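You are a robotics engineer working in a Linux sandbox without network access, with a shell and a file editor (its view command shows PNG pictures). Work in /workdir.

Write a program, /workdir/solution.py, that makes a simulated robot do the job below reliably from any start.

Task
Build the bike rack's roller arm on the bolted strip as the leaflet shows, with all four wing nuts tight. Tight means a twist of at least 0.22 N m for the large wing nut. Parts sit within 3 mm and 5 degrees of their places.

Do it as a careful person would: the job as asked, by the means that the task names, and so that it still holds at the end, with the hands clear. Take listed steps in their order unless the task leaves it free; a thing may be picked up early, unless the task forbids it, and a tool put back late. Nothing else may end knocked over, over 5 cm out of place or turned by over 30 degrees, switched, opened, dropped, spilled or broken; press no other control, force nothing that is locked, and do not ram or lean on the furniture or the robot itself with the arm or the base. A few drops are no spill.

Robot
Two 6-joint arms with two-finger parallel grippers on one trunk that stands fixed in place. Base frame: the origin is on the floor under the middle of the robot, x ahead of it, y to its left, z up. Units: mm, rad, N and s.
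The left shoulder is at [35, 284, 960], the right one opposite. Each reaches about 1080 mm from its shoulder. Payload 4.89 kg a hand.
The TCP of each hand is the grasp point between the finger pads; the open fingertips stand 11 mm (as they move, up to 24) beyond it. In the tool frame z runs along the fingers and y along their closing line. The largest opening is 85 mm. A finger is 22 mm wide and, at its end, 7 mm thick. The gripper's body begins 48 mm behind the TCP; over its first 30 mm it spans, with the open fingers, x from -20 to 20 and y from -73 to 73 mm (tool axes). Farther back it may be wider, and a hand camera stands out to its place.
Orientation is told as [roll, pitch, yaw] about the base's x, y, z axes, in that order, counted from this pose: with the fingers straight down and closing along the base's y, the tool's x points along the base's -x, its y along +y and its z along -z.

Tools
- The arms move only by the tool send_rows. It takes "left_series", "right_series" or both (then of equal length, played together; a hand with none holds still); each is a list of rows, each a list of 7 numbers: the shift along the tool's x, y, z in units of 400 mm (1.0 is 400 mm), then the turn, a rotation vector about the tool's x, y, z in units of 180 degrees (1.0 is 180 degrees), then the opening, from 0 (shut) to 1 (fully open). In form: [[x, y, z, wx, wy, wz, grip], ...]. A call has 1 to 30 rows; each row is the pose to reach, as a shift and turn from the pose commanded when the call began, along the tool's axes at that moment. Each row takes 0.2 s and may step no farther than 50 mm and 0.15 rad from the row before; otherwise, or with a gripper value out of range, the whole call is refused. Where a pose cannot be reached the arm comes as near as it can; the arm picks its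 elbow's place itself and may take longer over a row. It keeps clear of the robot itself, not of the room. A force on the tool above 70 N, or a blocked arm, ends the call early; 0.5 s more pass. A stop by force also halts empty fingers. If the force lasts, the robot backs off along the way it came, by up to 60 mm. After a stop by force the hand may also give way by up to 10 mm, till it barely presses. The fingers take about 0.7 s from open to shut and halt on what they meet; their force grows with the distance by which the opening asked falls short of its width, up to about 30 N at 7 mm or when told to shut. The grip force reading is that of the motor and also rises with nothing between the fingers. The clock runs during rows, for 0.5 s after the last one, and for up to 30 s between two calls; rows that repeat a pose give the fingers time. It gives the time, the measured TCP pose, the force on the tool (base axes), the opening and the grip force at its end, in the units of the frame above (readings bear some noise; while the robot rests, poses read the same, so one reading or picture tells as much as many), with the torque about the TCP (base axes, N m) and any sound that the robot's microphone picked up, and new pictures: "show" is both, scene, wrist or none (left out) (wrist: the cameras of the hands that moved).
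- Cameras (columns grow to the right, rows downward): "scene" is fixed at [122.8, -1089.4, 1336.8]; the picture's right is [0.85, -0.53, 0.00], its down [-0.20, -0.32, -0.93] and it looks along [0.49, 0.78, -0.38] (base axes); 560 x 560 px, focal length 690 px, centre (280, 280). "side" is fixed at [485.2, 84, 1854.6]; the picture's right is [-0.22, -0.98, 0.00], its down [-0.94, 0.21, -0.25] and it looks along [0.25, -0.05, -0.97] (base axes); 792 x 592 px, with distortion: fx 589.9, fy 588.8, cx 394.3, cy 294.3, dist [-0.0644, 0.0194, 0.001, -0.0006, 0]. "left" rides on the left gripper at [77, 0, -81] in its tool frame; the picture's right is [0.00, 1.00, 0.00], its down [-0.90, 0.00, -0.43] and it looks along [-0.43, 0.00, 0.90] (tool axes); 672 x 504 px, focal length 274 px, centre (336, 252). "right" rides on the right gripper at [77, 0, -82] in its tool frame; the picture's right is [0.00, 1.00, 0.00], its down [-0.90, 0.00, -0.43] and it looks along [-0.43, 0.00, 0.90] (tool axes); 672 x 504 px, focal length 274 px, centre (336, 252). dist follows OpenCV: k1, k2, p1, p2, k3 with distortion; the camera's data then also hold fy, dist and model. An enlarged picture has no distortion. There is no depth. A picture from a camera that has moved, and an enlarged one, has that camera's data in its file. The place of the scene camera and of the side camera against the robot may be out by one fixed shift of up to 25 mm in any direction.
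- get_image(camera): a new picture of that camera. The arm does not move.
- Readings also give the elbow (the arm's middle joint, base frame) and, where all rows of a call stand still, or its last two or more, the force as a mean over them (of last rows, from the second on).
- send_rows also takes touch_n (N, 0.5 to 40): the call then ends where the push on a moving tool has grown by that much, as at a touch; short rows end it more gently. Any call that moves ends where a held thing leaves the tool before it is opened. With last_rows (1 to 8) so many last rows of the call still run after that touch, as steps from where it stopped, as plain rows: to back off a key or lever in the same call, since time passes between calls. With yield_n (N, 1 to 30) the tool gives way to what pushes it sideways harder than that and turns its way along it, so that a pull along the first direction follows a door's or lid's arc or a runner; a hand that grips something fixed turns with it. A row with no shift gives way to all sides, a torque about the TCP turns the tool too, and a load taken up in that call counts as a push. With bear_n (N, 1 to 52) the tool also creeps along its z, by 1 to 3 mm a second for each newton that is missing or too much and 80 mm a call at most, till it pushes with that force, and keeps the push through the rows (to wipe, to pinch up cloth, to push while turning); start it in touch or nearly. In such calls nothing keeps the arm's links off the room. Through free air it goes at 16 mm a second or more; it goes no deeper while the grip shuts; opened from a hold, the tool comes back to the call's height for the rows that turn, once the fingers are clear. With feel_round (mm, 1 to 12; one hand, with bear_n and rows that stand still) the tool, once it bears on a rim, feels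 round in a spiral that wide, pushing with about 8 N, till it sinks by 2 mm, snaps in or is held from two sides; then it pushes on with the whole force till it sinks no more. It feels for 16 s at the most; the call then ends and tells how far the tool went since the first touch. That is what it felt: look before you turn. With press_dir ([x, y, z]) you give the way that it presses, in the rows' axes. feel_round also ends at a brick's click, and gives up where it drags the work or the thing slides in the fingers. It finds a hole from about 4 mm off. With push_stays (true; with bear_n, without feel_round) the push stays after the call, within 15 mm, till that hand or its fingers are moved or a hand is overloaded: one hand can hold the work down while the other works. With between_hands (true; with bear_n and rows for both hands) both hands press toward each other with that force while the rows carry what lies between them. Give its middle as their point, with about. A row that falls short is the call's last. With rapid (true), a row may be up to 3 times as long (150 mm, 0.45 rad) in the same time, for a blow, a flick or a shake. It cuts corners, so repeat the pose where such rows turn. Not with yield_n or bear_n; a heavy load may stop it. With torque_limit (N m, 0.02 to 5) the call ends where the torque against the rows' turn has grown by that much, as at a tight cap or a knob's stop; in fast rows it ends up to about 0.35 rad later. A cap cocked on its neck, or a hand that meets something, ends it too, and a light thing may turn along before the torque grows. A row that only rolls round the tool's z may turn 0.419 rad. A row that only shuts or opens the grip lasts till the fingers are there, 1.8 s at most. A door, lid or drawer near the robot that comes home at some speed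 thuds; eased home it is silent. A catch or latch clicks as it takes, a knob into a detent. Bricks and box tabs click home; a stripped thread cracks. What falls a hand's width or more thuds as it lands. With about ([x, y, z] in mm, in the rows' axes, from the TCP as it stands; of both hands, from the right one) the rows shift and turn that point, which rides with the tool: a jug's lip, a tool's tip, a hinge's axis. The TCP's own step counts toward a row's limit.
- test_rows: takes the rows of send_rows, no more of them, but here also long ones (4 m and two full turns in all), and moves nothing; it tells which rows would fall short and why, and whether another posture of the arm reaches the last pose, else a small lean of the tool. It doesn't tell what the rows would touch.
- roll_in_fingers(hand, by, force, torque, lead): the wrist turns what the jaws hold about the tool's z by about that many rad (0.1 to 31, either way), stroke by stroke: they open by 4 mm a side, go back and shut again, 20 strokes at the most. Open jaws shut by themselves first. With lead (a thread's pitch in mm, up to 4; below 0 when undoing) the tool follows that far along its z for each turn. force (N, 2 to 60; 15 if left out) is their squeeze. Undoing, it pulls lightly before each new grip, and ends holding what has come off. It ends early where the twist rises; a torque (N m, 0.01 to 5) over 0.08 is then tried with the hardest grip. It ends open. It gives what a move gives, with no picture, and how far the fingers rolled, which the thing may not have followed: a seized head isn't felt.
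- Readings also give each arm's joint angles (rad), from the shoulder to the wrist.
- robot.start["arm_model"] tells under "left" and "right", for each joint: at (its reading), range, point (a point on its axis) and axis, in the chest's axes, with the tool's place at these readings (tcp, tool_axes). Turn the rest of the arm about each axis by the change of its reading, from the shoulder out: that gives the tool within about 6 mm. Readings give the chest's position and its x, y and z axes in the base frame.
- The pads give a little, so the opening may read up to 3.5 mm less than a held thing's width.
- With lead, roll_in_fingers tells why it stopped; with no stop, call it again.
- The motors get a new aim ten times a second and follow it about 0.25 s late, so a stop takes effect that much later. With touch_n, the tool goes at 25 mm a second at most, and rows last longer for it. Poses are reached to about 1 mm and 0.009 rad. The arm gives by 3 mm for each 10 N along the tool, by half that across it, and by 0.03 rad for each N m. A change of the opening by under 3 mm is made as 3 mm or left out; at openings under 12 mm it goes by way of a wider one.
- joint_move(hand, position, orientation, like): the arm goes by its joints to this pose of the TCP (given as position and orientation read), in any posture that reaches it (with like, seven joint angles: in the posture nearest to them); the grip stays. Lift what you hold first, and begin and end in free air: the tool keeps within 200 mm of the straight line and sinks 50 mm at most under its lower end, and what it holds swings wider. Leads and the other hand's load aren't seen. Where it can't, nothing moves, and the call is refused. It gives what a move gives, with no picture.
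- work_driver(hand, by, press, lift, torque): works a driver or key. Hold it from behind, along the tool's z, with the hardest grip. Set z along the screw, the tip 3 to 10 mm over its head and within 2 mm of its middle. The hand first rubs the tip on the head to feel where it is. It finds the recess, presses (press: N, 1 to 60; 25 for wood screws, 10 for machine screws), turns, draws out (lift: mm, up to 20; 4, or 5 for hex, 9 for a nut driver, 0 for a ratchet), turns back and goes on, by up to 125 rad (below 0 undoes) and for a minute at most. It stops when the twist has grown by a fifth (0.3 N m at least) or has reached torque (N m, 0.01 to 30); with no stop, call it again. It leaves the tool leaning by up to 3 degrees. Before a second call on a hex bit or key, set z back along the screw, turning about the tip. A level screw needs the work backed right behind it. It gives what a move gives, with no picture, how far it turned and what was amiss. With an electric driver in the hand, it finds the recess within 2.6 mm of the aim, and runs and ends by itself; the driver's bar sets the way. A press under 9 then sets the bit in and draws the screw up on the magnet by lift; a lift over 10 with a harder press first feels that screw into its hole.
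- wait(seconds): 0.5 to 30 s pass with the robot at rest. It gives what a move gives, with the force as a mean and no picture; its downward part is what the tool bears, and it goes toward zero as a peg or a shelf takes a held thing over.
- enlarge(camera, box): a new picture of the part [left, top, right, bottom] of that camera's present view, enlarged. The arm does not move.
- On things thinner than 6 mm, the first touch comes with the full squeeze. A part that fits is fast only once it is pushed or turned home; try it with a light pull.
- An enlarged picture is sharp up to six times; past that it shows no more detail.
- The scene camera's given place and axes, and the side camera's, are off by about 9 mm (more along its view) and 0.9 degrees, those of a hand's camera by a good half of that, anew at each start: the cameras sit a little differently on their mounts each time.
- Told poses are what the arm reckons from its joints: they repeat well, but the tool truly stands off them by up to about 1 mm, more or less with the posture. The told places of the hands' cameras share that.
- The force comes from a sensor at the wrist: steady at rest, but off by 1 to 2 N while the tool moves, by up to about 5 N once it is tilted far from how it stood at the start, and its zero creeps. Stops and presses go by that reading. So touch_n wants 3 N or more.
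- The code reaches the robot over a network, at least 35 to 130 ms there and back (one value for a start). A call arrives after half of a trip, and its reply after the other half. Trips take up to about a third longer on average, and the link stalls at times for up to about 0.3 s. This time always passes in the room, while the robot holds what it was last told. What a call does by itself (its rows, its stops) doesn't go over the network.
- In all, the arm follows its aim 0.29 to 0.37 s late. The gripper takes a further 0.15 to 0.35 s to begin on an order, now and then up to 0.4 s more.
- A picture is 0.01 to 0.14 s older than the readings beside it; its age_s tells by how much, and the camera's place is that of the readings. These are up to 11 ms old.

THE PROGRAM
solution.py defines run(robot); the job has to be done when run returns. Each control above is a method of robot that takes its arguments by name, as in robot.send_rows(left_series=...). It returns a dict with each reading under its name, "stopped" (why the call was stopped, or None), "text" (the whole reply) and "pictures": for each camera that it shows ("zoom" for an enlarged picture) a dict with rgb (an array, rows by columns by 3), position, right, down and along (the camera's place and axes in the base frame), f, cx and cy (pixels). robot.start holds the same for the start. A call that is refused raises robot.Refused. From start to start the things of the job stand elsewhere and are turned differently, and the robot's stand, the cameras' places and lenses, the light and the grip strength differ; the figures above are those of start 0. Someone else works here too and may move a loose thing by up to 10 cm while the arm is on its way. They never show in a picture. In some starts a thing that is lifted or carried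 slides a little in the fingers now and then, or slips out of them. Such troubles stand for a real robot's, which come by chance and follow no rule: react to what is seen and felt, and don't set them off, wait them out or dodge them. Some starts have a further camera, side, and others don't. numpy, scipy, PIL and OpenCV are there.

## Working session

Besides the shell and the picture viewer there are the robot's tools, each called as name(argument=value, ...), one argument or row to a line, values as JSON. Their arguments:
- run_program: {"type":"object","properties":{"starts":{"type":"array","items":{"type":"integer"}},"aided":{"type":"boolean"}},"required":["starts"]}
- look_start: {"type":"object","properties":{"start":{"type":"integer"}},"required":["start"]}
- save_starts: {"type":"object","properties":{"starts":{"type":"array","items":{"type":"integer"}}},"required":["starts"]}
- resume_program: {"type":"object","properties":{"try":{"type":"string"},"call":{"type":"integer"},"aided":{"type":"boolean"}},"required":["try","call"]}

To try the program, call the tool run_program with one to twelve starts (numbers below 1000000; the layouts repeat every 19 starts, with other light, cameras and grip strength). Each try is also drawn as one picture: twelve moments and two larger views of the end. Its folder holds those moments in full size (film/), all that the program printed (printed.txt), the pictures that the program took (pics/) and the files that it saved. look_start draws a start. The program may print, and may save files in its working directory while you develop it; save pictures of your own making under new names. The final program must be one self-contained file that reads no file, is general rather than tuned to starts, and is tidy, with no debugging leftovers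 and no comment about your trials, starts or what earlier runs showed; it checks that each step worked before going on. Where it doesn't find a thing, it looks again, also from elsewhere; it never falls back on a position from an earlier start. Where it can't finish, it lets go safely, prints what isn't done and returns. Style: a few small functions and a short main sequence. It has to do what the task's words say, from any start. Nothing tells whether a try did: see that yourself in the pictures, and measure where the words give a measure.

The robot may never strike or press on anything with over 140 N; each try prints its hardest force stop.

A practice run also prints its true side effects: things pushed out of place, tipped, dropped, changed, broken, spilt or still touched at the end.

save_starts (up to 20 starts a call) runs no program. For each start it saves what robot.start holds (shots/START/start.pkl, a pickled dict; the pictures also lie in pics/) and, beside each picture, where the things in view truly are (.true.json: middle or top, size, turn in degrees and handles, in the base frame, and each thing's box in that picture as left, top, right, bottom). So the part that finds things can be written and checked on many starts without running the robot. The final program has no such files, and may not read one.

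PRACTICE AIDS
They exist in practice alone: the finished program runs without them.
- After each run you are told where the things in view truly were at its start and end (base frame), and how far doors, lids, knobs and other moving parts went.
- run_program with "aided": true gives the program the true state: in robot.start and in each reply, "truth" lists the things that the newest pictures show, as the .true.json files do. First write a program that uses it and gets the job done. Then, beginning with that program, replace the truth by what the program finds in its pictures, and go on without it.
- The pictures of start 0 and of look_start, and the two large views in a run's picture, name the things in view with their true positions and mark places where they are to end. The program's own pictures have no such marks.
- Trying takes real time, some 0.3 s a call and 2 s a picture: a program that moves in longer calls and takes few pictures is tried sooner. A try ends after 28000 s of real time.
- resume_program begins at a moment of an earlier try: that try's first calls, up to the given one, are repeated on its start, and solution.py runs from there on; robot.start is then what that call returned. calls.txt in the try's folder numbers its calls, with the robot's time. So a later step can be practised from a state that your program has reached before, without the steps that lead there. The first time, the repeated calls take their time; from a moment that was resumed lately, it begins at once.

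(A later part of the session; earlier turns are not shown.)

View /workdir/tmp/m_side_0.png

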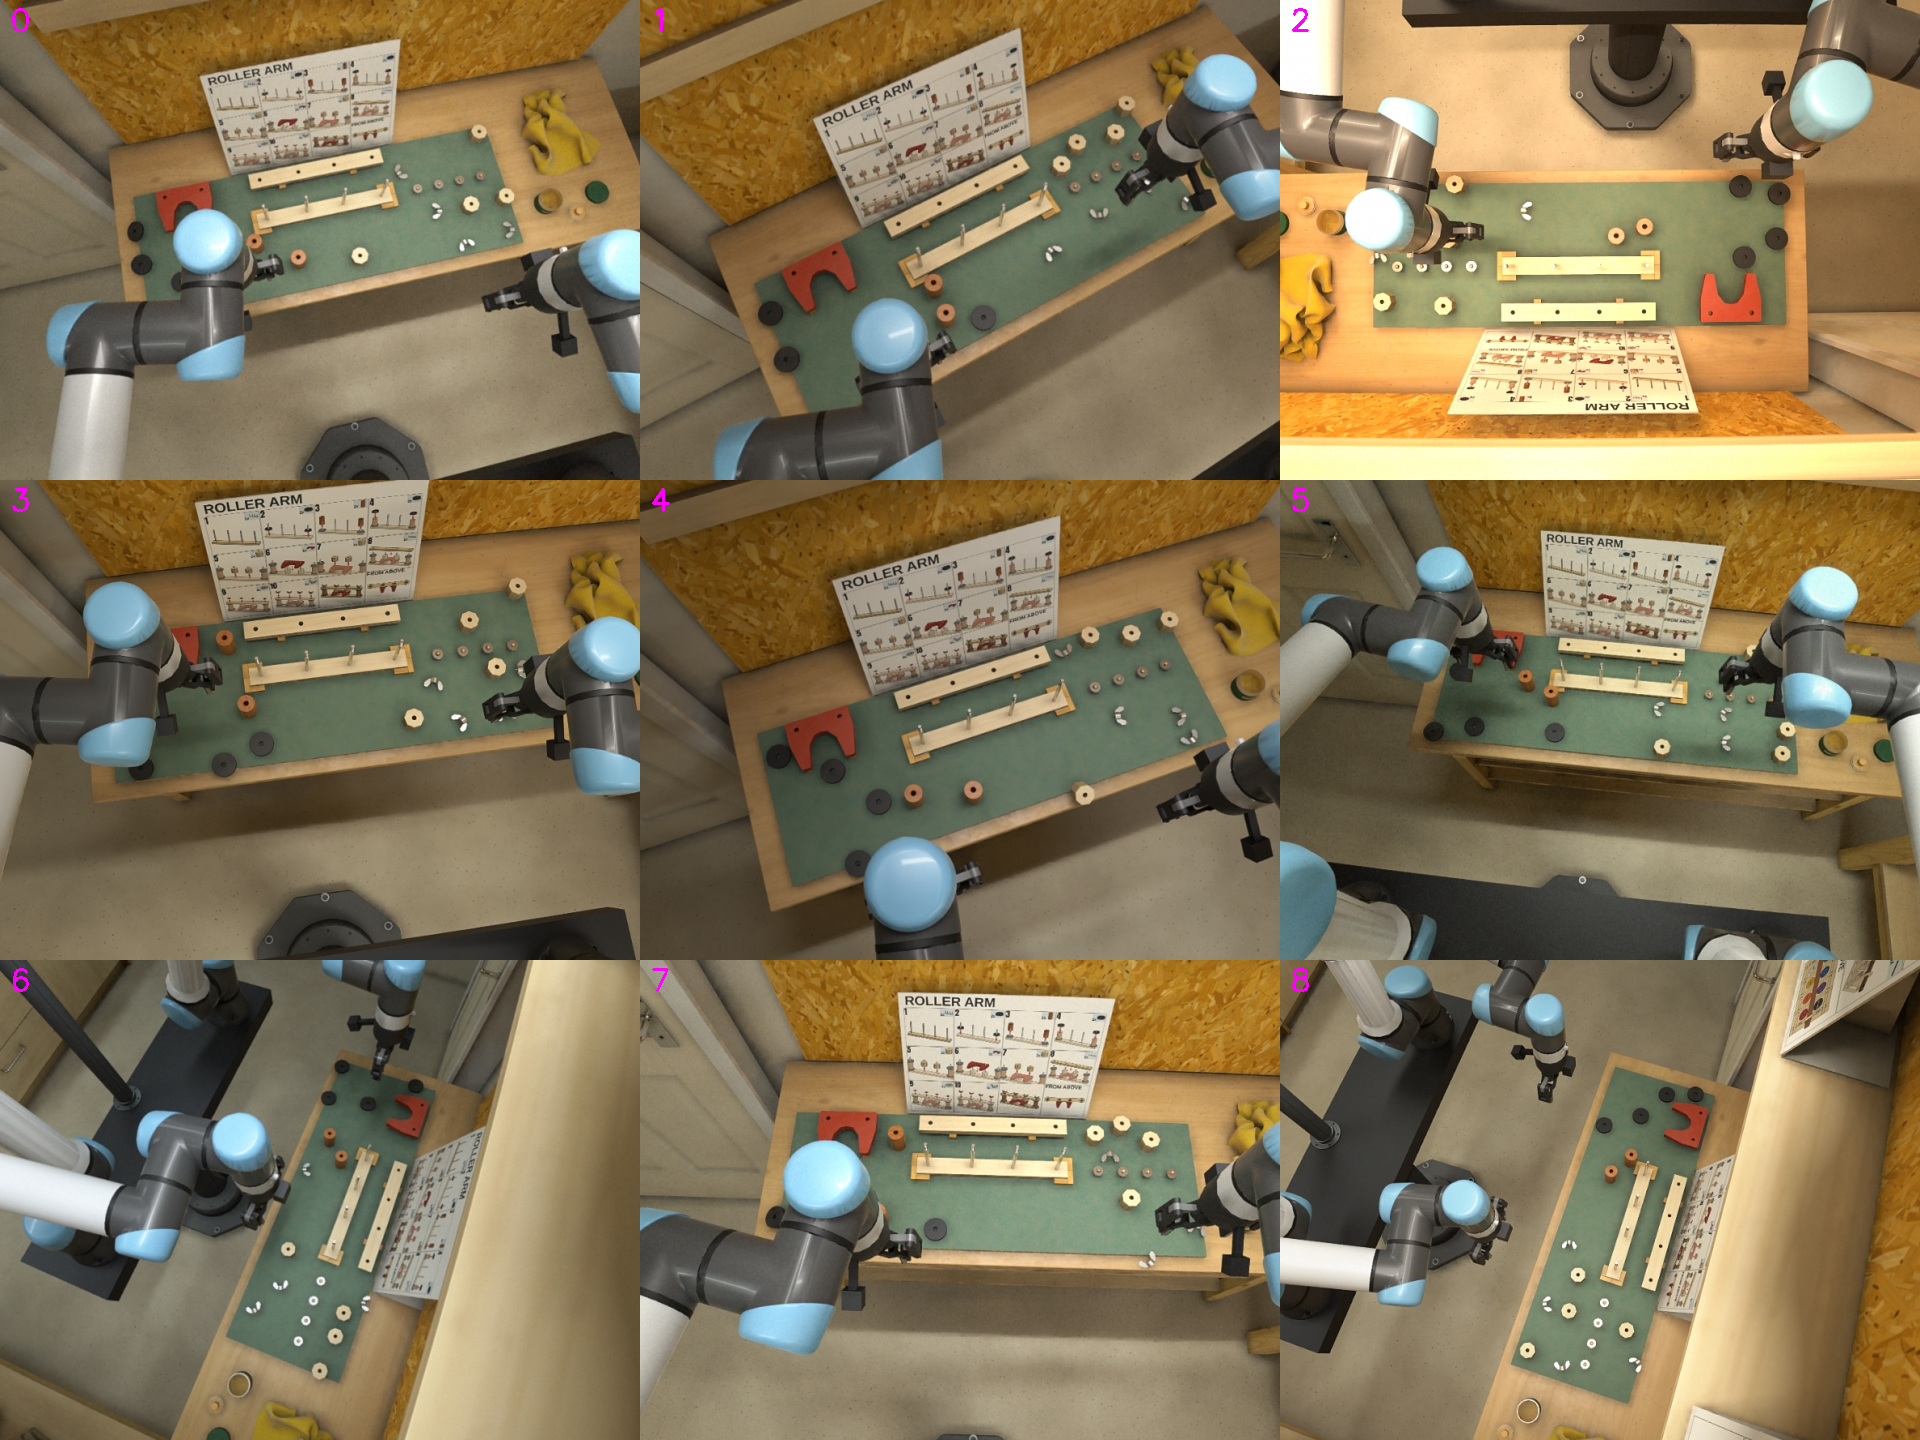

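View /workdir/tmp/m_side_1.png

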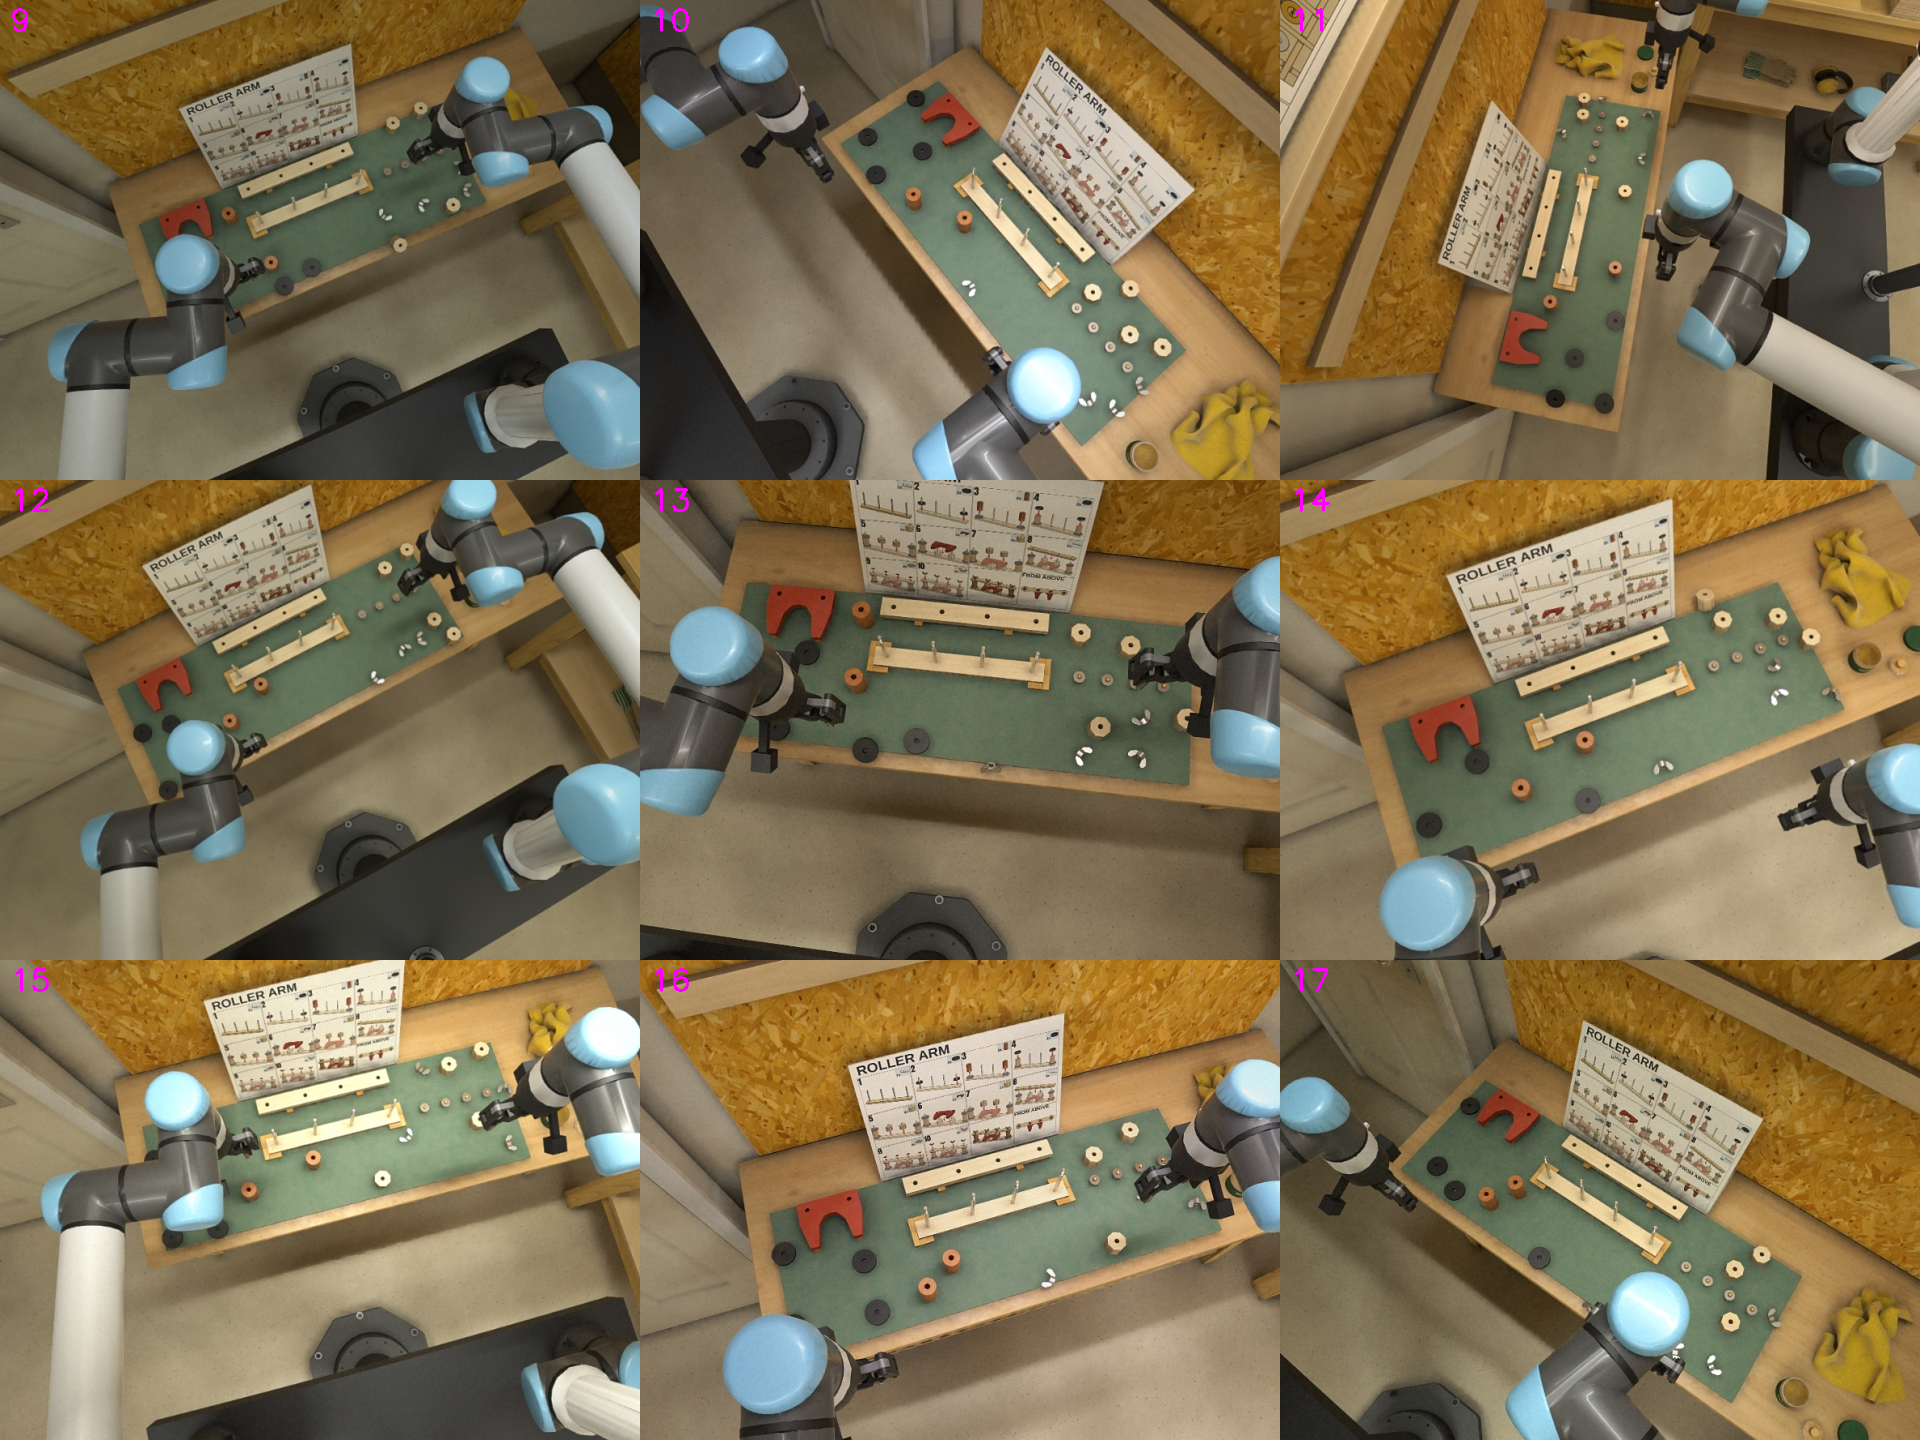

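```bash
cd /workdir; cat > tmp/tab.py <<'E'
import json,glob
for i in range(19):
    T={}
    for f in glob.glob(f'shots/{i}/pics/*.true.json'):
        for t in json.load(open(f))['things']:
            T[(t['name'],tuple(t['centre']))]=t
    print('---',i)
    by={}
    for (n,c),t in sorted(T.items()):
        by.setdefault(n,[]).append(f"({c[0]:.0f},{c[1]:.0f},{c[2]:.0f}|{t['yaw']:.0f}"+(f" TILT{t['tilt']}" if t['tilt'] else '')+')')
    for n in by: print('  ',n,' '.join(by[n]), {tuple(t['size']) for (m,c),t in T.items() if m==n})
E
python3 tmp/tab.py
cat > solution.py <<'E'
from PIL import Image
def run(robot):
    r=robot.enlarge(camera='side',box=[240,40,500,220])
    print(r['text'])
    print({k:v for k,v in r['pictures']['zoom'].items() if k!='rgb'}, r['pictures']['zoom']['rgb'].shape)
    for i,b in enumerate([[250,60,380,160],[370,45,500,150],[260,120,390,215],[370,105,500,200]]):
        robot.enlarge(camera='side',box=b)
    for b in [[285,130,470,330],[290,130,385,230],[370,150,465,250],[285,200,380,300],[350,230,445,330]]:
        robot.enlarge(camera='scene',box=b)
    print([m for m in dir(robot) if not m.startswith('_')])
E
```

```text
--- 0
   cover strip (920,-15,771|-90) {(333.0, 38.0, 15.0)}
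   oiled roller (704,74,782|-45) (762,165,782|-85) {(35.0, 33.0, 60.0)}
   short spacer (683,-68,767|-25) (749,-363,767|145) (751,-455,767|-22) (930,-441,767|2) {(37.0, 37.0, 31.0)}
   tyre flange (645,376,756|98) (716,355,756|101) (778,444,756|74) (864,449,755|-12 TILT27) {(50.0, 50.0, 8.0)}
   tyre fork (892,315,771|-90) {(132.0, 104.0, 15.0)}
   wide washer (820,-415,765|-90) (820,-360,765|-90) (820,-305,765|-90) (820,-250,765|-90) {(24.0, 23.0, 3.0)}
--- 1
   cover strip (870,-165,771|-90) {(333.0, 38.0, 15.0)}
   oiled roller (650,-18,782|73) (714,-25,782|-1) {(35.0, 33.0, 60.0)}
   short spacer (825,-397,767|-78) (836,-548,767|6) (855,-457,767|-90) (887,-614,767|-171) {(37.0, 37.0, 31.0)}
   tyre flange (592,157,756|46) (617,-84,756|-18) (728,294,756|54) (829,287,756|-2) {(50.0, 50.0, 8.0)}
   tyre fork (842,165,771|-90) {(132.0, 104.0, 15.0)}
   wide washer (770,-565,765|-90) (770,-510,765|-90) (770,-455,765|-90) (770,-400,765|-90) {(24.0, 23.0, 3.0)}
--- 2
   cover strip (820,-165,771|-90) {(333.0, 38.0, 15.0)}
   oiled roller (639,-23,782|-133) (658,-83,782|68) {(35.0, 33.0, 60.0)}
   short spacer (541,-434,767|159) (661,-449,767|173) (796,-592,767|105) (805,-457,767|-90) {(37.0, 37.0, 31.0)}
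   tyre flange (547,197,756|-13) (564,284,756|64) (664,276,756|-15) (705,202,756|-74) {(50.0, 50.0, 8.0)}
   tyre fork (792,165,771|-90) {(132.0, 104.0, 15.0)}
   wide washer (720,-565,765|-90) (720,-510,765|-90) (720,-455,765|-90) (720,-400,765|-90) {(24.0, 23.0, 3.0)}
--- 3
   cover strip (820,-65,771|-90) {(333.0, 38.0, 15.0)}
   oiled roller (651,110,782|18) (795,140,782|122) {(35.0, 33.0, 60.0)}
   short spacer (585,-222,767|57) (671,-414,767|160) (782,-378,767|-161) (848,-500,767|-167) {(37.0, 37.0, 31.0)}
   tyre flange (544,172,756|-69) (559,340,756|-4) (577,92,756|174) (670,389,756|-54) {(50.0, 50.0, 8.0)}
   tyre fork (792,265,771|-90) {(132.0, 104.0, 15.0)}
   wide washer (720,-465,765|-90) (720,-410,765|-90) (720,-355,765|-90) (720,-300,765|-90) {(24.0, 23.0, 3.0)}
--- 4
   cover strip (920,-15,771|-90) {(333.0, 38.0, 15.0)}
   oiled roller (689,67,782|-70) (719,175,782|27) {(35.0, 33.0, 60.0)}
   short spacer (623,-137,763|-142 TILT29) (905,-369,767|-90) (909,-463,767|136) (929,-283,767|-31) {(37.0, 37.0, 31.0)}
   tyre flange (636,315,756|28) (737,245,756|-170) (826,315,756|22) (891,412,756|-43) {(50.0, 50.0, 8.0)}
   tyre fork (892,315,771|-90) {(132.0, 104.0, 15.0)}
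   wide washer (820,-415,765|-90) (820,-360,765|-90) (820,-305,765|-90) (820,-250,765|-90) {(24.0, 23.0, 3.0)}
--- 5
   cover strip (770,-65,771|-90) {(333.0, 38.0, 15.0)}
   oiled roller (614,98,782|26) (649,167,782|37) {(35.0, 33.0, 60.0)}
   short spacer (510,-184,767|-59) (523,-476,767|87) (587,-492,767|56) (801,-414,767|-45) {(37.0, 37.0, 31.0)}
   tyre flange (499,384,756|123) (523,284,756|11) (528,81,756|-171) (674,358,756|-166) {(50.0, 50.0, 8.0)}
   tyre fork (742,265,771|-90) {(132.0, 104.0, 15.0)}
   wide washer (670,-465,765|-90) (670,-410,765|-90) (670,-355,765|-90) (670,-300,765|-90) {(24.0, 23.0, 3.0)}
--- 6
   cover strip (770,-65,771|-90) {(333.0, 38.0, 15.0)}
   oiled roller (546,100,782|-90) (602,45,782|135) {(35.0, 33.0, 60.0)}
   short spacer (557,-253,767|151) (747,-511,767|85) (755,-419,767|-90) (755,-357,767|-90) {(37.0, 37.0, 31.0)}
   tyre flange (490,370,756|34) (491,243,756|53) (614,268,756|29) (738,386,756|-147) {(50.0, 50.0, 8.0)}
   tyre fork (742,265,771|-90) {(132.0, 104.0, 15.0)}
   wide washer (670,-465,765|-90) (670,-410,765|-90) (670,-355,765|-90) (670,-300,765|-90) {(24.0, 23.0, 3.0)}
--- 7
   cover strip (920,-15,771|-90) {(333.0, 38.0, 15.0)}
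   oiled roller (694,222,782|-145) (876,198,782|96) {(35.0, 33.0, 60.0)}
   short spacer (752,-313,767|-88) (894,-370,767|-113) (905,-245,767|-90) (932,-307,767|52) {(37.0, 37.0, 31.0)}
   tyre flange (676,104,756|-136) (693,453,753|-172 TILT22) (765,289,756|-46) (809,374,756|-73) {(50.0, 50.0, 8.0)}
   tyre fork (892,315,771|-90) {(132.0, 104.0, 15.0)}
   wide washer (820,-415,765|-90) (820,-360,765|-90) (820,-305,765|-90) (820,-250,765|-90) {(24.0, 23.0, 3.0)}
--- 8
   cover strip (920,35,771|-90) {(333.0, 38.0, 15.0)}
   oiled roller (730,143,782|100) (769,207,782|1) {(35.0, 33.0, 60.0)}
   short spacer (669,-377,767|-109) (731,-153,767|152) (738,-250,767|-56) (896,-251,767|-15) {(37.0, 37.0, 31.0)}
   tyre flange (663,293,756|-113) (758,356,756|-76) (813,449,756|134) (896,478,756|92) {(50.0, 50.0, 8.0)}
   tyre fork (892,365,771|-90) {(132.0, 104.0, 15.0)}
   wide washer (820,-365,765|-90) (820,-310,765|-90) (820,-255,765|-90) (820,-200,765|-90) {(24.0, 23.0, 3.0)}
--- 9
   cover strip (820,-115,771|-90) {(333.0, 38.0, 15.0)}
   oiled roller (602,43,782|-103) (766,98,782|153) {(35.0, 33.0, 60.0)}
   short spacer (522,-290,763|7 TILT28) (559,-470,767|-12) (841,-421,767|-69) (852,-515,767|155) {(37.0, 37.0, 31.0)}
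   tyre flange (538,37,756|-81) (555,-50,756|126) (586,315,756|-100) (699,316,756|-99) {(50.0, 50.0, 8.0)}
   tyre fork (792,215,771|-90) {(132.0, 104.0, 15.0)}
   wide washer (720,-515,765|-90) (720,-460,765|-90) (720,-405,765|-90) (720,-350,765|-90) {(24.0, 23.0, 3.0)}
--- 10
   cover strip (970,-15,771|-90) {(333.0, 38.0, 15.0)}
   oiled roller (737,185,782|-96) (795,64,782|36) {(35.0, 33.0, 60.0)}
   short spacer (918,-366,767|-17) (918,-246,767|-108) (955,-431,767|-90) (992,-293,767|-78) {(37.0, 37.0, 31.0)}
   tyre flange (706,310,756|18) (751,414,756|-117) (838,292,756|25) (920,433,756|150) {(50.0, 50.0, 8.0)}
   tyre fork (942,315,771|-90) {(132.0, 104.0, 15.0)}
   wide washer (870,-415,765|-90) (870,-360,765|-90) (870,-305,765|-90) (870,-250,765|-90) {(24.0, 23.0, 3.0)}
--- 11
   cover strip (870,-15,771|-90) {(333.0, 38.0, 15.0)}
   oiled roller (640,87,782|-87) (792,210,782|47) {(35.0, 33.0, 60.0)}
   short spacer (652,-153,767|-172) (701,-387,767|3) (828,-391,767|21) (837,-453,767|150) {(37.0, 37.0, 31.0)}
   tyre flange (603,434,756|-169) (613,221,756|168) (702,338,756|145) (730,447,756|-114 TILT29) {(50.0, 50.0, 8.0)}
   tyre fork (842,315,771|-90) {(132.0, 104.0, 15.0)}
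   wide washer (770,-415,765|-90) (770,-360,765|-90) (770,-305,765|-90) (770,-250,765|-90) {(24.0, 23.0, 3.0)}
--- 12
   cover strip (870,-65,771|-90) {(333.0, 38.0, 15.0)}
   oiled roller (665,150,782|88) (713,37,782|156) {(35.0, 33.0, 60.0)}
   short spacer (599,-489,767|-71) (660,-463,767|-18) (855,-419,767|-90) (875,-502,767|77) {(37.0, 37.0, 31.0)}
   tyre flange (589,382,756|-146) (634,230,756|29) (744,301,756|18) (759,380,756|89) {(50.0, 50.0, 8.0)}
   tyre fork (842,265,771|-90) {(132.0, 104.0, 15.0)}
   wide washer (770,-465,765|-90) (770,-410,765|-90) (770,-355,765|-90) (770,-300,765|-90) {(24.0, 23.0, 3.0)}
--- 13
   cover strip (820,-15,771|-90) {(333.0, 38.0, 15.0)}
   oiled roller (659,175,782|126) (794,182,782|4) {(35.0, 33.0, 60.0)}
   short spacer (622,-293,767|178) (656,-456,767|-77) (790,-343,767|-76) (805,-245,767|-90) {(37.0, 37.0, 31.0)}
   tyre flange (533,143,755|-171 TILT29) (556,321,756|33) (561,48,756|111) (714,289,756|75) {(50.0, 50.0, 8.0)}
   tyre fork (792,315,771|-90) {(132.0, 104.0, 15.0)}
   wide washer (720,-415,765|-90) (720,-360,765|-90) (720,-305,765|-90) (720,-250,765|-90) {(24.0, 23.0, 3.0)}
--- 14
   cover strip (920,-165,771|-90) {(333.0, 38.0, 15.0)}
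   oiled roller (717,62,782|-5) (760,-86,782|53) {(35.0, 33.0, 60.0)}
   short spacer (800,-617,767|-80) (869,-572,767|-11) (905,-457,767|-90) (968,-448,763|-11 TILT27) {(37.0, 37.0, 31.0)}
   tyre flange (630,303,752|-70 TILT21) (654,-50,756|175) (724,260,756|-173) (810,131,756|89) {(50.0, 50.0, 8.0)}
   tyre fork (892,165,771|-90) {(132.0, 104.0, 15.0)}
   wide washer (820,-565,765|-90) (820,-510,765|-90) (820,-455,765|-90) (820,-400,765|-90) {(24.0, 23.0, 3.0)}
--- 15
   cover strip (820,-15,771|-90) {(333.0, 38.0, 15.0)}
   oiled roller (617,214,782|-49) (653,52,782|177) {(35.0, 33.0, 60.0)}
   short spacer (570,-96,767|163) (653,-367,767|129) (810,-338,767|83) (829,-431,767|150) {(37.0, 37.0, 31.0)}
   tyre flange (556,313,756|-169) (562,423,756|30) (680,395,756|-90) (761,429,756|1) {(50.0, 50.0, 8.0)}
   tyre fork (792,315,771|-90) {(132.0, 104.0, 15.0)}
   wide washer (720,-415,765|-90) (720,-360,765|-90) (720,-305,765|-90) (720,-250,765|-90) {(24.0, 23.0, 3.0)}
--- 16
   cover strip (920,-115,771|-90) {(333.0, 38.0, 15.0)}
   oiled roller (688,63,782|136) (729,3,782|-81) {(35.0, 33.0, 60.0)}
   short spacer (672,-333,767|115) (770,-563,767|42) (871,-366,767|65) (905,-469,767|-90) {(37.0, 37.0, 31.0)}
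   tyre flange (680,171,756|94) (699,336,756|-33) (790,172,756|-109) (854,329,756|53) {(50.0, 50.0, 8.0)}
   tyre fork (892,215,771|-90) {(132.0, 104.0, 15.0)}
   wide washer (820,-515,765|-90) (820,-460,765|-90) (820,-405,765|-90) (820,-350,765|-90) {(24.0, 23.0, 3.0)}
--- 17
   cover strip (920,-165,771|-90) {(333.0, 38.0, 15.0)}
   oiled roller (692,52,782|-27) (752,17,782|99) {(35.0, 33.0, 60.0)}
   short spacer (745,-380,767|-4) (767,-538,767|103) (871,-490,767|63) (934,-523,767|-26) {(37.0, 37.0, 31.0)}
   tyre flange (653,-121,756|-159) (668,145,756|-169) (692,223,756|44) (869,271,756|-74) {(50.0, 50.0, 8.0)}
   tyre fork (892,165,771|-90) {(132.0, 104.0, 15.0)}
   wide washer (820,-565,765|-90) (820,-510,765|-90) (820,-455,765|-90) (820,-400,765|-90) {(24.0, 23.0, 3.0)}
--- 18
   cover strip (870,-115,771|-90) {(333.0, 38.0, 15.0)}
   oiled roller (636,59,782|-112) (666,-24,782|46) {(35.0, 33.0, 60.0)}
   short spacer (707,-353,767|157) (824,-456,767|121) (874,-528,767|151) (893,-407,767|115) {(37.0, 37.0, 31.0)}
   tyre flange (729,335,756|105) (734,260,756|-12) (766,183,756|88) (843,334,756|12) {(50.0, 50.0, 8.0)}
   tyre fork (842,215,771|-90) {(132.0, 104.0, 15.0)}
   wide washer (770,-515,765|-90) (770,-460,765|-90) (770,-405,765|-90) (770,-350,765|-90) {(24.0, 23.0, 3.0)}
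```

run_program(
  starts=[0],
  aided=true,
)

```text
start 0: the program ran to its end; ended at 1 s after 10 calls; force stops 0; side effects: none; picture: runs/002_start0/film.png
truly, at the start (base frame, mm): tyre flange middle [864.0, 449.0, 755.0], turned -12.0 degrees; tyre flange middle [645.0, 376.0, 756.0], turned 98.0 degrees; oiled roller middle [704.0, 74.0, 782.0], turned -45.0 degrees; tyre flange middle [778.0, 444.0, 756.0], turned 74.0 degrees; tyre flange middle [716.0, 355.0, 756.0], turned 101.0 degrees; oiled roller middle [762.0, 165.0, 782.0], turned -85.0 degrees; short spacer middle [683.0, -68.0, 767.0], turned -25.0 degrees; short spacer middle [749.0, -363.0, 767.0], turned 145.0 degrees; short spacer middle [930.0, -441.0, 767.0], turned 2.0 degrees; short spacer middle [751.0, -455.0, 767.0], turned -22.0 degrees; tyre fork middle [892.0, 315.0, 771.0], turned -90.0 degrees; cover strip middle [920.0, -15.0, 771.0], turned -90.0 degrees; wide washer middle [820.0, -250.0, 765.0], turned -90.0 degrees; wide washer middle [820.0, -305.0, 765.0], turned -90.0 degrees; wide washer middle [820.0, -360.0, 765.0], turned -90.0 degrees; wide washer middle [820.0, -415.0, 765.0], turned -90.0 degrees
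truly, at the end (base frame, mm): tyre flange middle [864.0, 449.0, 755.0], turned -12.0 degrees; tyre flange middle [645.0, 376.0, 756.0], turned 98.0 degrees; oiled roller middle [704.0, 74.0, 782.0], turned -45.0 degrees; tyre flange middle [778.0, 444.0, 756.0], turned 74.0 degrees; tyre flange middle [716.0, 355.0, 756.0], turned 101.0 degrees; oiled roller middle [762.0, 165.0, 782.0], turned -85.0 degrees; short spacer middle [683.0, -68.0, 767.0], turned -25.0 degrees; short spacer middle [749.0, -363.0, 767.0], turned 145.0 degrees; short spacer middle [930.0, -441.0, 767.0], turned 2.0 degrees; short spacer middle [751.0, -455.0, 767.0], turned -22.0 degrees; tyre fork middle [892.0, 315.0, 771.0], turned -90.0 degrees; cover strip middle [920.0, -15.0, 771.0], turned -90.0 degrees; wide washer middle [820.0, -250.0, 765.0], turned -90.0 degrees; wide washer middle [820.0, -305.0, 765.0], turned -90.0 degrees; wide washer middle [820.0, -360.0, 765.0], turned -90.0 degrees; wide washer middle [820.0, -415.0, 765.0], turned -90.0 degrees
3.00 times; it has an f, cx and cy of its own
{'position': array([ 485.2,   84. , 1854.6]), 'right': array([-0.216 , -0.9764,  0.    ]), 'down': array([-0.9444,  0.2089, -0.2539]), 'along': array([ 0.2479, -0.0548, -0.9672]), 'f': 1768.9, 'cx': 470.0, 'cy': 793.9, 'age_s': 0.03} (588, 792, 3)
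['Refused', 'start']
```

```bash
cd /workdir; ls -R runs | head -70; cat runs/002_start0/calls.txt
```

```text
runs:
002_start0

runs/002_start0:
calls.txt
film
film.png
pics
printed.txt
solution.py

runs/002_start0/film:
00_0s.png
01_0s.png
02_0s.png
03_0s.png
04_0s.png
05_0s.png
06_1s.png
07_1s.png
08_1s.png
09_1s.png
10_1s.png
11_1s.png

runs/002_start0/pics:
000_left.json
000_left.png
000_right.json
000_right.png
000_scene.json
000_scene.png
000_side.json
000_side.png
001_zoom.json
001_zoom.png
002_zoom.json
002_zoom.png
003_zoom.json
003_zoom.png
004_zoom.json
004_zoom.png
005_zoom.json
005_zoom.png
006_zoom.json
006_zoom.png
007_zoom.json
007_zoom.png
008_zoom.json
008_zoom.png
009_zoom.json
009_zoom.png
010_zoom.json
010_zoom.png
1 0.1 s enlarge
2 0.2 s enlarge
3 0.4 s enlarge
4 0.5 s enlarge
5 0.6 s enlarge
6 0.8 s enlarge
7 0.9 s enlarge
8 1.0 s enlarge
9 1.1 s enlarge
10 1.3 s enlarge
```

View /workdir/runs/002_start0/pics/001_zoom.png

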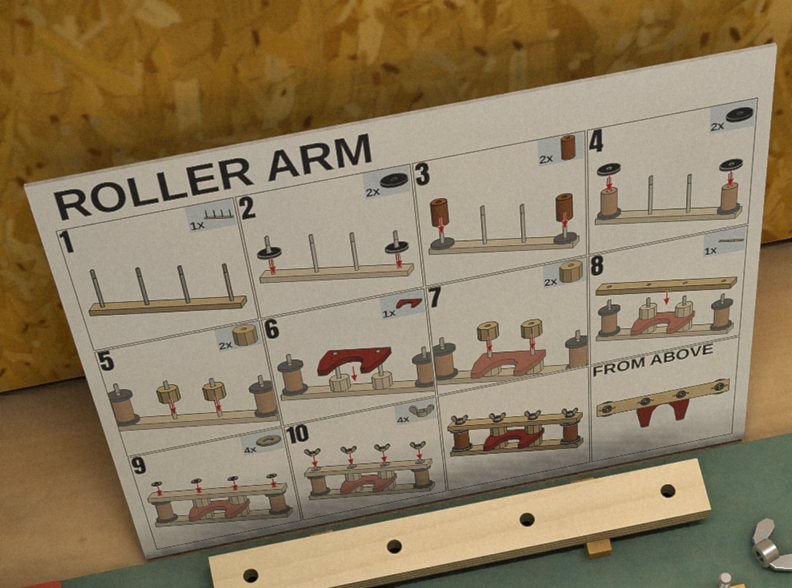

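View /workdir/runs/002_start0/film.png

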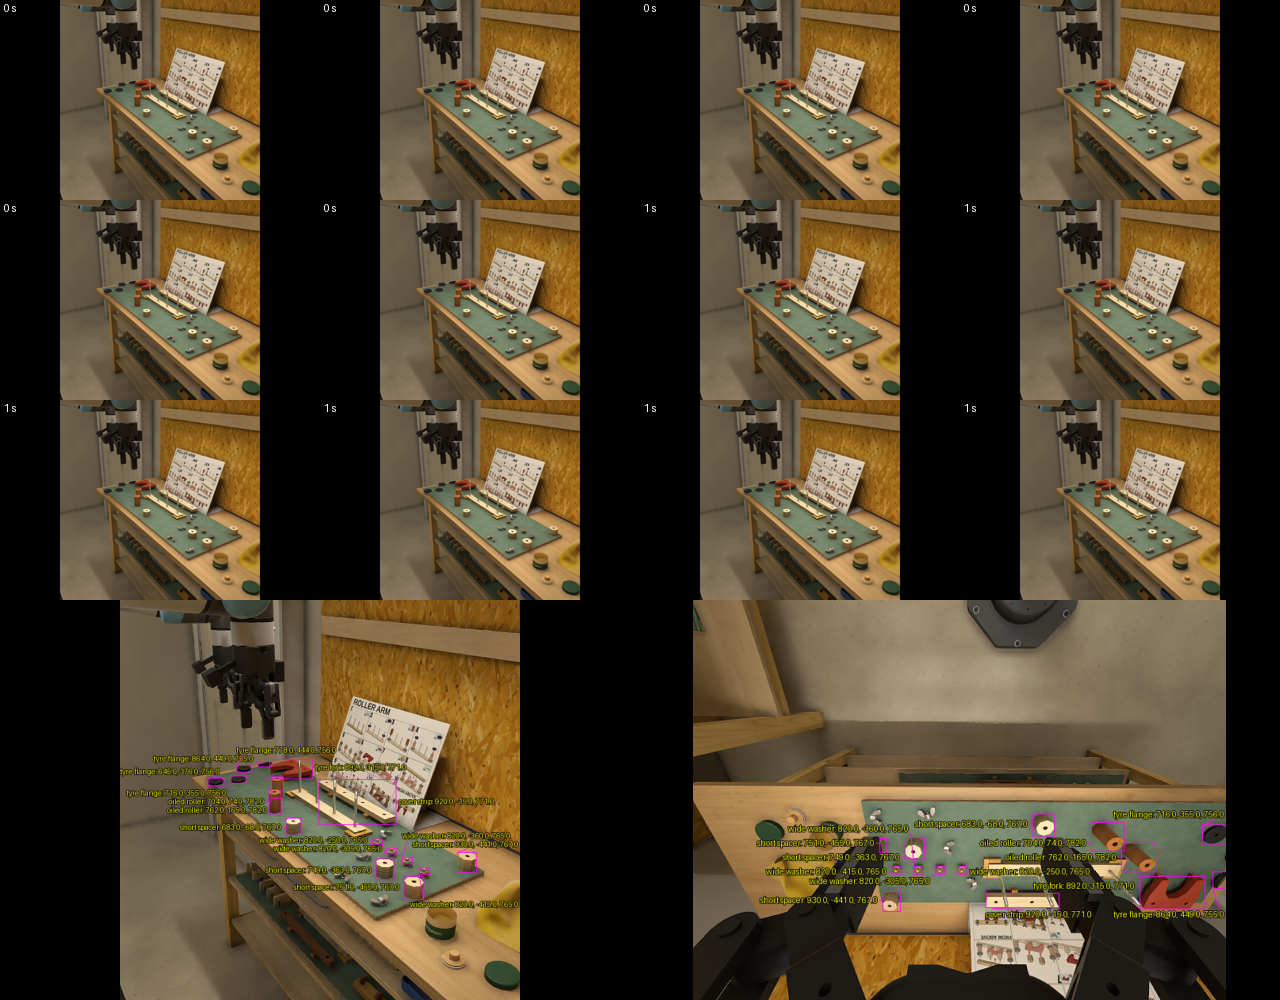

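```bash
cd /workdir; mkdir -p dev; cat > dev/base0.py <<'E'
import numpy as np, cv2
from scipy.spatial.transform import Rotation as Rot
R0=np.diag([-1.,1.,-1.])
def rpy(o): return Rot.from_euler('xyz',o).as_matrix()@R0
def ori(yaw=0,tilt=0,roll=0):
    return Rot.from_euler('z',yaw,degrees=True).as_matrix()@Rot.from_euler('y',-tilt,degrees=True).as_matrix()@Rot.from_euler('x',roll,degrees=True).as_matrix()@R0
class Arm:
    def __init__(s,robot,name):
        s.r=robot;s.n=name;s.g=1.0;s.read(robot.start)
    def read(s,r):
        s.last=r;s.p=np.array(r[s.n+'_position']);s.R=rpy(r[s.n+'_orientation']);s.w=r[s.n+'_grip_width'];s.f=np.array(r[s.n+'_wrist_force']);s.m=np.array(r[s.n+'_moment'])
        return r
    def rows(s,rows,**k):
        return s.read(s.r.send_rows(**{s.n+'_series':[list(map(float,x)) for x in rows]},**k))
    def go(s,p=None,R=None,g=None,step=40,**k):
        p=s.p if p is None else np.array(p,float);R=s.R if R is None else R
        if g is not None: s.g=g
        while True:
            d=s.R.T@(p-s.p);w=Rot.from_matrix(s.R.T@R).as_rotvec()
            n=int(max(np.linalg.norm(d)/step,np.linalg.norm(w)/0.13))+1
            m=min(n,28)
            rows=[[*(d*i/n/400),*(w*i/n/np.pi),s.g] for i in range(1,m+1)]
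            r=s.rows(rows+([rows[-1]] if 'touch_n' not in k else []),**k)
            if m==n or r['stopped']: return r
    def grip(s,g):
        s.g=g;return s.rows([[0,0,0,0,0,0,g]])
    def pic(s): return s.r.get_image(camera=s.n)['pictures'][s.n]
    def zoom(s,P,k=4):
        c=s.p+s.R@np.array([77,0,-81.]);A=s.R@np.array([[0,1,0],[-.9026,0,-.4305],[-.4305,0,.9026]]).T
        q=A.T@(np.array(P)-c);u=336+273.7*q[0]/q[2];v=252+273.7*q[1]/q[2]
        w,h=336/k,252/k;u=np.clip(u,w,672-w);v=np.clip(v,h,504-h)
        return s.r.enlarge(camera=s.n,box=[int(u-w),int(v-h),int(u+w),int(v+h)])['pictures']['zoom']
E
cat dev/base0.py > solution.py; cat >> solution.py <<'E'
def run(robot):
    L=Arm(robot,'left');Rr=Arm(robot,'right')
    r=L.go([560,60,980],ori(0,0)); print(r['text']); print(list(r.keys()))
    L.go([600,20,960],ori(0,25)); L.pic()
    L.zoom([670,77,830],2.5); L.zoom([670,77,870],6); L.zoom([770,-20,779],4)
    L.go([690,265,900],ori(0,0)); L.pic(); L.zoom([742,265,779],2.5)
    L.go([520,340,860],ori(0,0)); L.pic(); L.zoom([499,384,760],4)
    L.go([520,400,1050],ori(0,0))
    Rr.go([620,-330,860],ori(0,0)); Rr.pic(); Rr.zoom([670,-355,767],5); Rr.zoom([620,-330,760],2)
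    Rr.go([560,-330,830],ori(0,35)); Rr.pic(); Rr.zoom([670,-355,767],5); Rr.zoom([620,-330,760],2)
    Rr.go([560,-330,1000],ori(0,0))
    Rr.go([720,-65,1000],ori(0,50)); Rr.pic(); Rr.zoom([880,-65,880],1.5)
E
```

```text
(no output)
```

run_program(
  starts=[5],
)

```text
start 5: the program ran to its end; ended at 21 s after 25 calls; force stops 0; side effects: none; picture: runs/003_start5/film.png
truly, at the start (base frame, mm): tyre flange middle [499.0, 384.0, 756.0], turned 123.0 degrees; tyre flange middle [528.0, 81.0, 756.0], turned -171.0 degrees; oiled roller middle [649.0, 167.0, 782.0], turned 37.0 degrees; tyre flange middle [674.0, 358.0, 756.0], turned -166.0 degrees; tyre flange middle [523.0, 284.0, 756.0], turned 11.0 degrees; oiled roller middle [614.0, 98.0, 782.0], turned 26.0 degrees; short spacer middle [510.0, -184.0, 767.0], turned -59.0 degrees; short spacer middle [801.0, -414.0, 767.0], turned -45.0 degrees; short spacer middle [523.0, -476.0, 767.0], turned 87.0 degrees; short spacer middle [587.0, -492.0, 767.0], turned 56.0 degrees; tyre fork middle [742.0, 265.0, 771.0], turned -90.0 degrees; cover strip middle [770.0, -65.0, 771.0], turned -90.0 degrees; wide washer middle [670.0, -300.0, 765.0], turned -90.0 degrees; wide washer middle [670.0, -355.0, 765.0], turned -90.0 degrees; wide washer middle [670.0, -410.0, 765.0], turned -90.0 degrees; wide washer middle [670.0, -465.0, 765.0], turned -90.0 degrees
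truly, at the end (base frame, mm): tyre flange middle [499.0, 384.0, 756.0], turned 123.0 degrees; tyre flange middle [528.0, 81.0, 756.0], turned -171.0 degrees; oiled roller middle [649.0, 167.0, 782.0], turned 37.0 degrees; tyre flange middle [674.0, 358.0, 756.0], turned -166.0 degrees; tyre flange middle [523.0, 284.0, 756.0], turned 11.0 degrees; oiled roller middle [614.0, 98.0, 782.0], turned 26.0 degrees; short spacer middle [510.0, -184.0, 767.0], turned -59.0 degrees; short spacer middle [801.0, -414.0, 767.0], turned -45.0 degrees; short spacer middle [523.0, -476.0, 767.0], turned 87.0 degrees; short spacer middle [587.0, -492.0, 767.0], turned 56.0 degrees; tyre fork middle [742.0, 265.0, 771.0], turned -90.0 degrees; cover strip middle [770.0, -65.0, 771.0], turned -90.0 degrees; wide washer middle [670.0, -300.0, 765.0], turned -90.0 degrees; wide washer middle [670.0, -355.0, 765.0], turned -90.0 degrees; wide washer middle [670.0, -410.0, 765.0], turned -90.0 degrees; wide washer middle [670.0, -465.0, 765.0], turned -90.0 degrees
clock: 1.8
left_position: [559.8, 59.4, 980.3]
left_orientation: [0.0, 0.0, 0.0]
left_wrist_force: [-0.2, 0.3, -0.4]
left_moment: [-0.02, -0.04, 0.0]
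left_grip_width: 85.3
left_gripper_force: 0.1
left_joint angles: [0.407, 0.325, 0.0, 1.613, 1.937, 1.571, 0.407]
left_elbow: [182.0, 360.1, 1362.9]
right_position: [532.6, -310.4, 1075.4]
right_orientation: [0.0, 0.0, 0.0]
right_wrist_force: [-0.4, 0.4, -0.2]
right_moment: [-0.03, -0.05, 0.0]
right_grip_width: 85.3
right_gripper_force: 0.2
right_joint angles: [-0.051, -0.047, 0.0, 1.791, 1.742, 1.571, -0.051]
right_elbow: [40.1, -412.0, 1385.0]
left joints allow a turn about the tool's z of: [3.316, -2.618]
chest position: [0.1, -0.1, 960.1]
chest axes: [[1.0, -0.0001, 0.0], [0.0001, 1.0, -0.0001], [0.0, 0.0001, 1.0]]
['stopped', 'text', 'clock', 'left_position', 'left_orientation', 'left_wrist_force', 'left_moment', 'left_grip_width', 'left_gripper_force', 'left_joint angles', 'left_elbow', 'right_position', 'right_orientation', 'right_wrist_force', 'right_moment', 'right_grip_width', 'right_gripper_force', 'right_joint angles', 'right_elbow', "left joints allow a turn about the tool's z of", 'chest position', 'chest axes', 'pictures']
```

```bash
cd /workdir; cat > tmp/sheet.py <<'E'
import sys,glob,cv2,numpy as np,os
# usage: sheet.py out cols width files...
out,cols,w=sys.argv[1],int(sys.argv[2]),int(sys.argv[3])
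ims=[]
for f in sys.argv[4:]:
    im=cv2.imread(f); h=w*3//4
    s=min(w/im.shape[1],h/im.shape[0]); im=cv2.resize(im,None,fx=s,fy=s,interpolation=cv2.INTER_AREA)
    c=np.zeros((h,w,3),np.uint8); c[:im.shape[0],:im.shape[1]]=im[:h,:w]
    cv2.putText(c,os.path.basename(f)[:-4],(4,16),0,0.5,(255,0,255),1); ims.append(c)
while len(ims)%cols: ims.append(np.zeros_like(ims[0]))
cv2.imwrite(out,np.vstack([np.hstack(ims[i:i+cols]) for i in range(0,len(ims),cols)]))
E
ls runs/003_start5/pics/*.png | tr '\n' ' '; f=($(ls runs/003_start5/pics/*.png | tail -n +5)); python3 tmp/sheet.py tmp/s1.png 3 600 ${f[@]:0:8}; python3 tmp/sheet.py tmp/s2.png 3 600 ${f[@]:8:8}
```

```text
runs/003_start5/pics/000_left.png runs/003_start5/pics/000_right.png runs/003_start5/pics/000_scene.png runs/003_start5/pics/000_side.png runs/003_start5/pics/003_left.png runs/003_start5/pics/004_zoom.png runs/003_start5/pics/005_zoom.png runs/003_start5/pics/006_zoom.png runs/003_start5/pics/009_left.png runs/003_start5/pics/010_zoom.png runs/003_start5/pics/012_left.png runs/003_start5/pics/013_zoom.png runs/003_start5/pics/017_right.png runs/003_start5/pics/018_zoom.png runs/003_start5/pics/019_zoom.png runs/003_start5/pics/021_right.png runs/003_start5/pics/022_zoom.png runs/003_start5/pics/023_zoom.png runs/003_start5/pics/027_right.png runs/003_start5/pics/028_zoom.png 
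```

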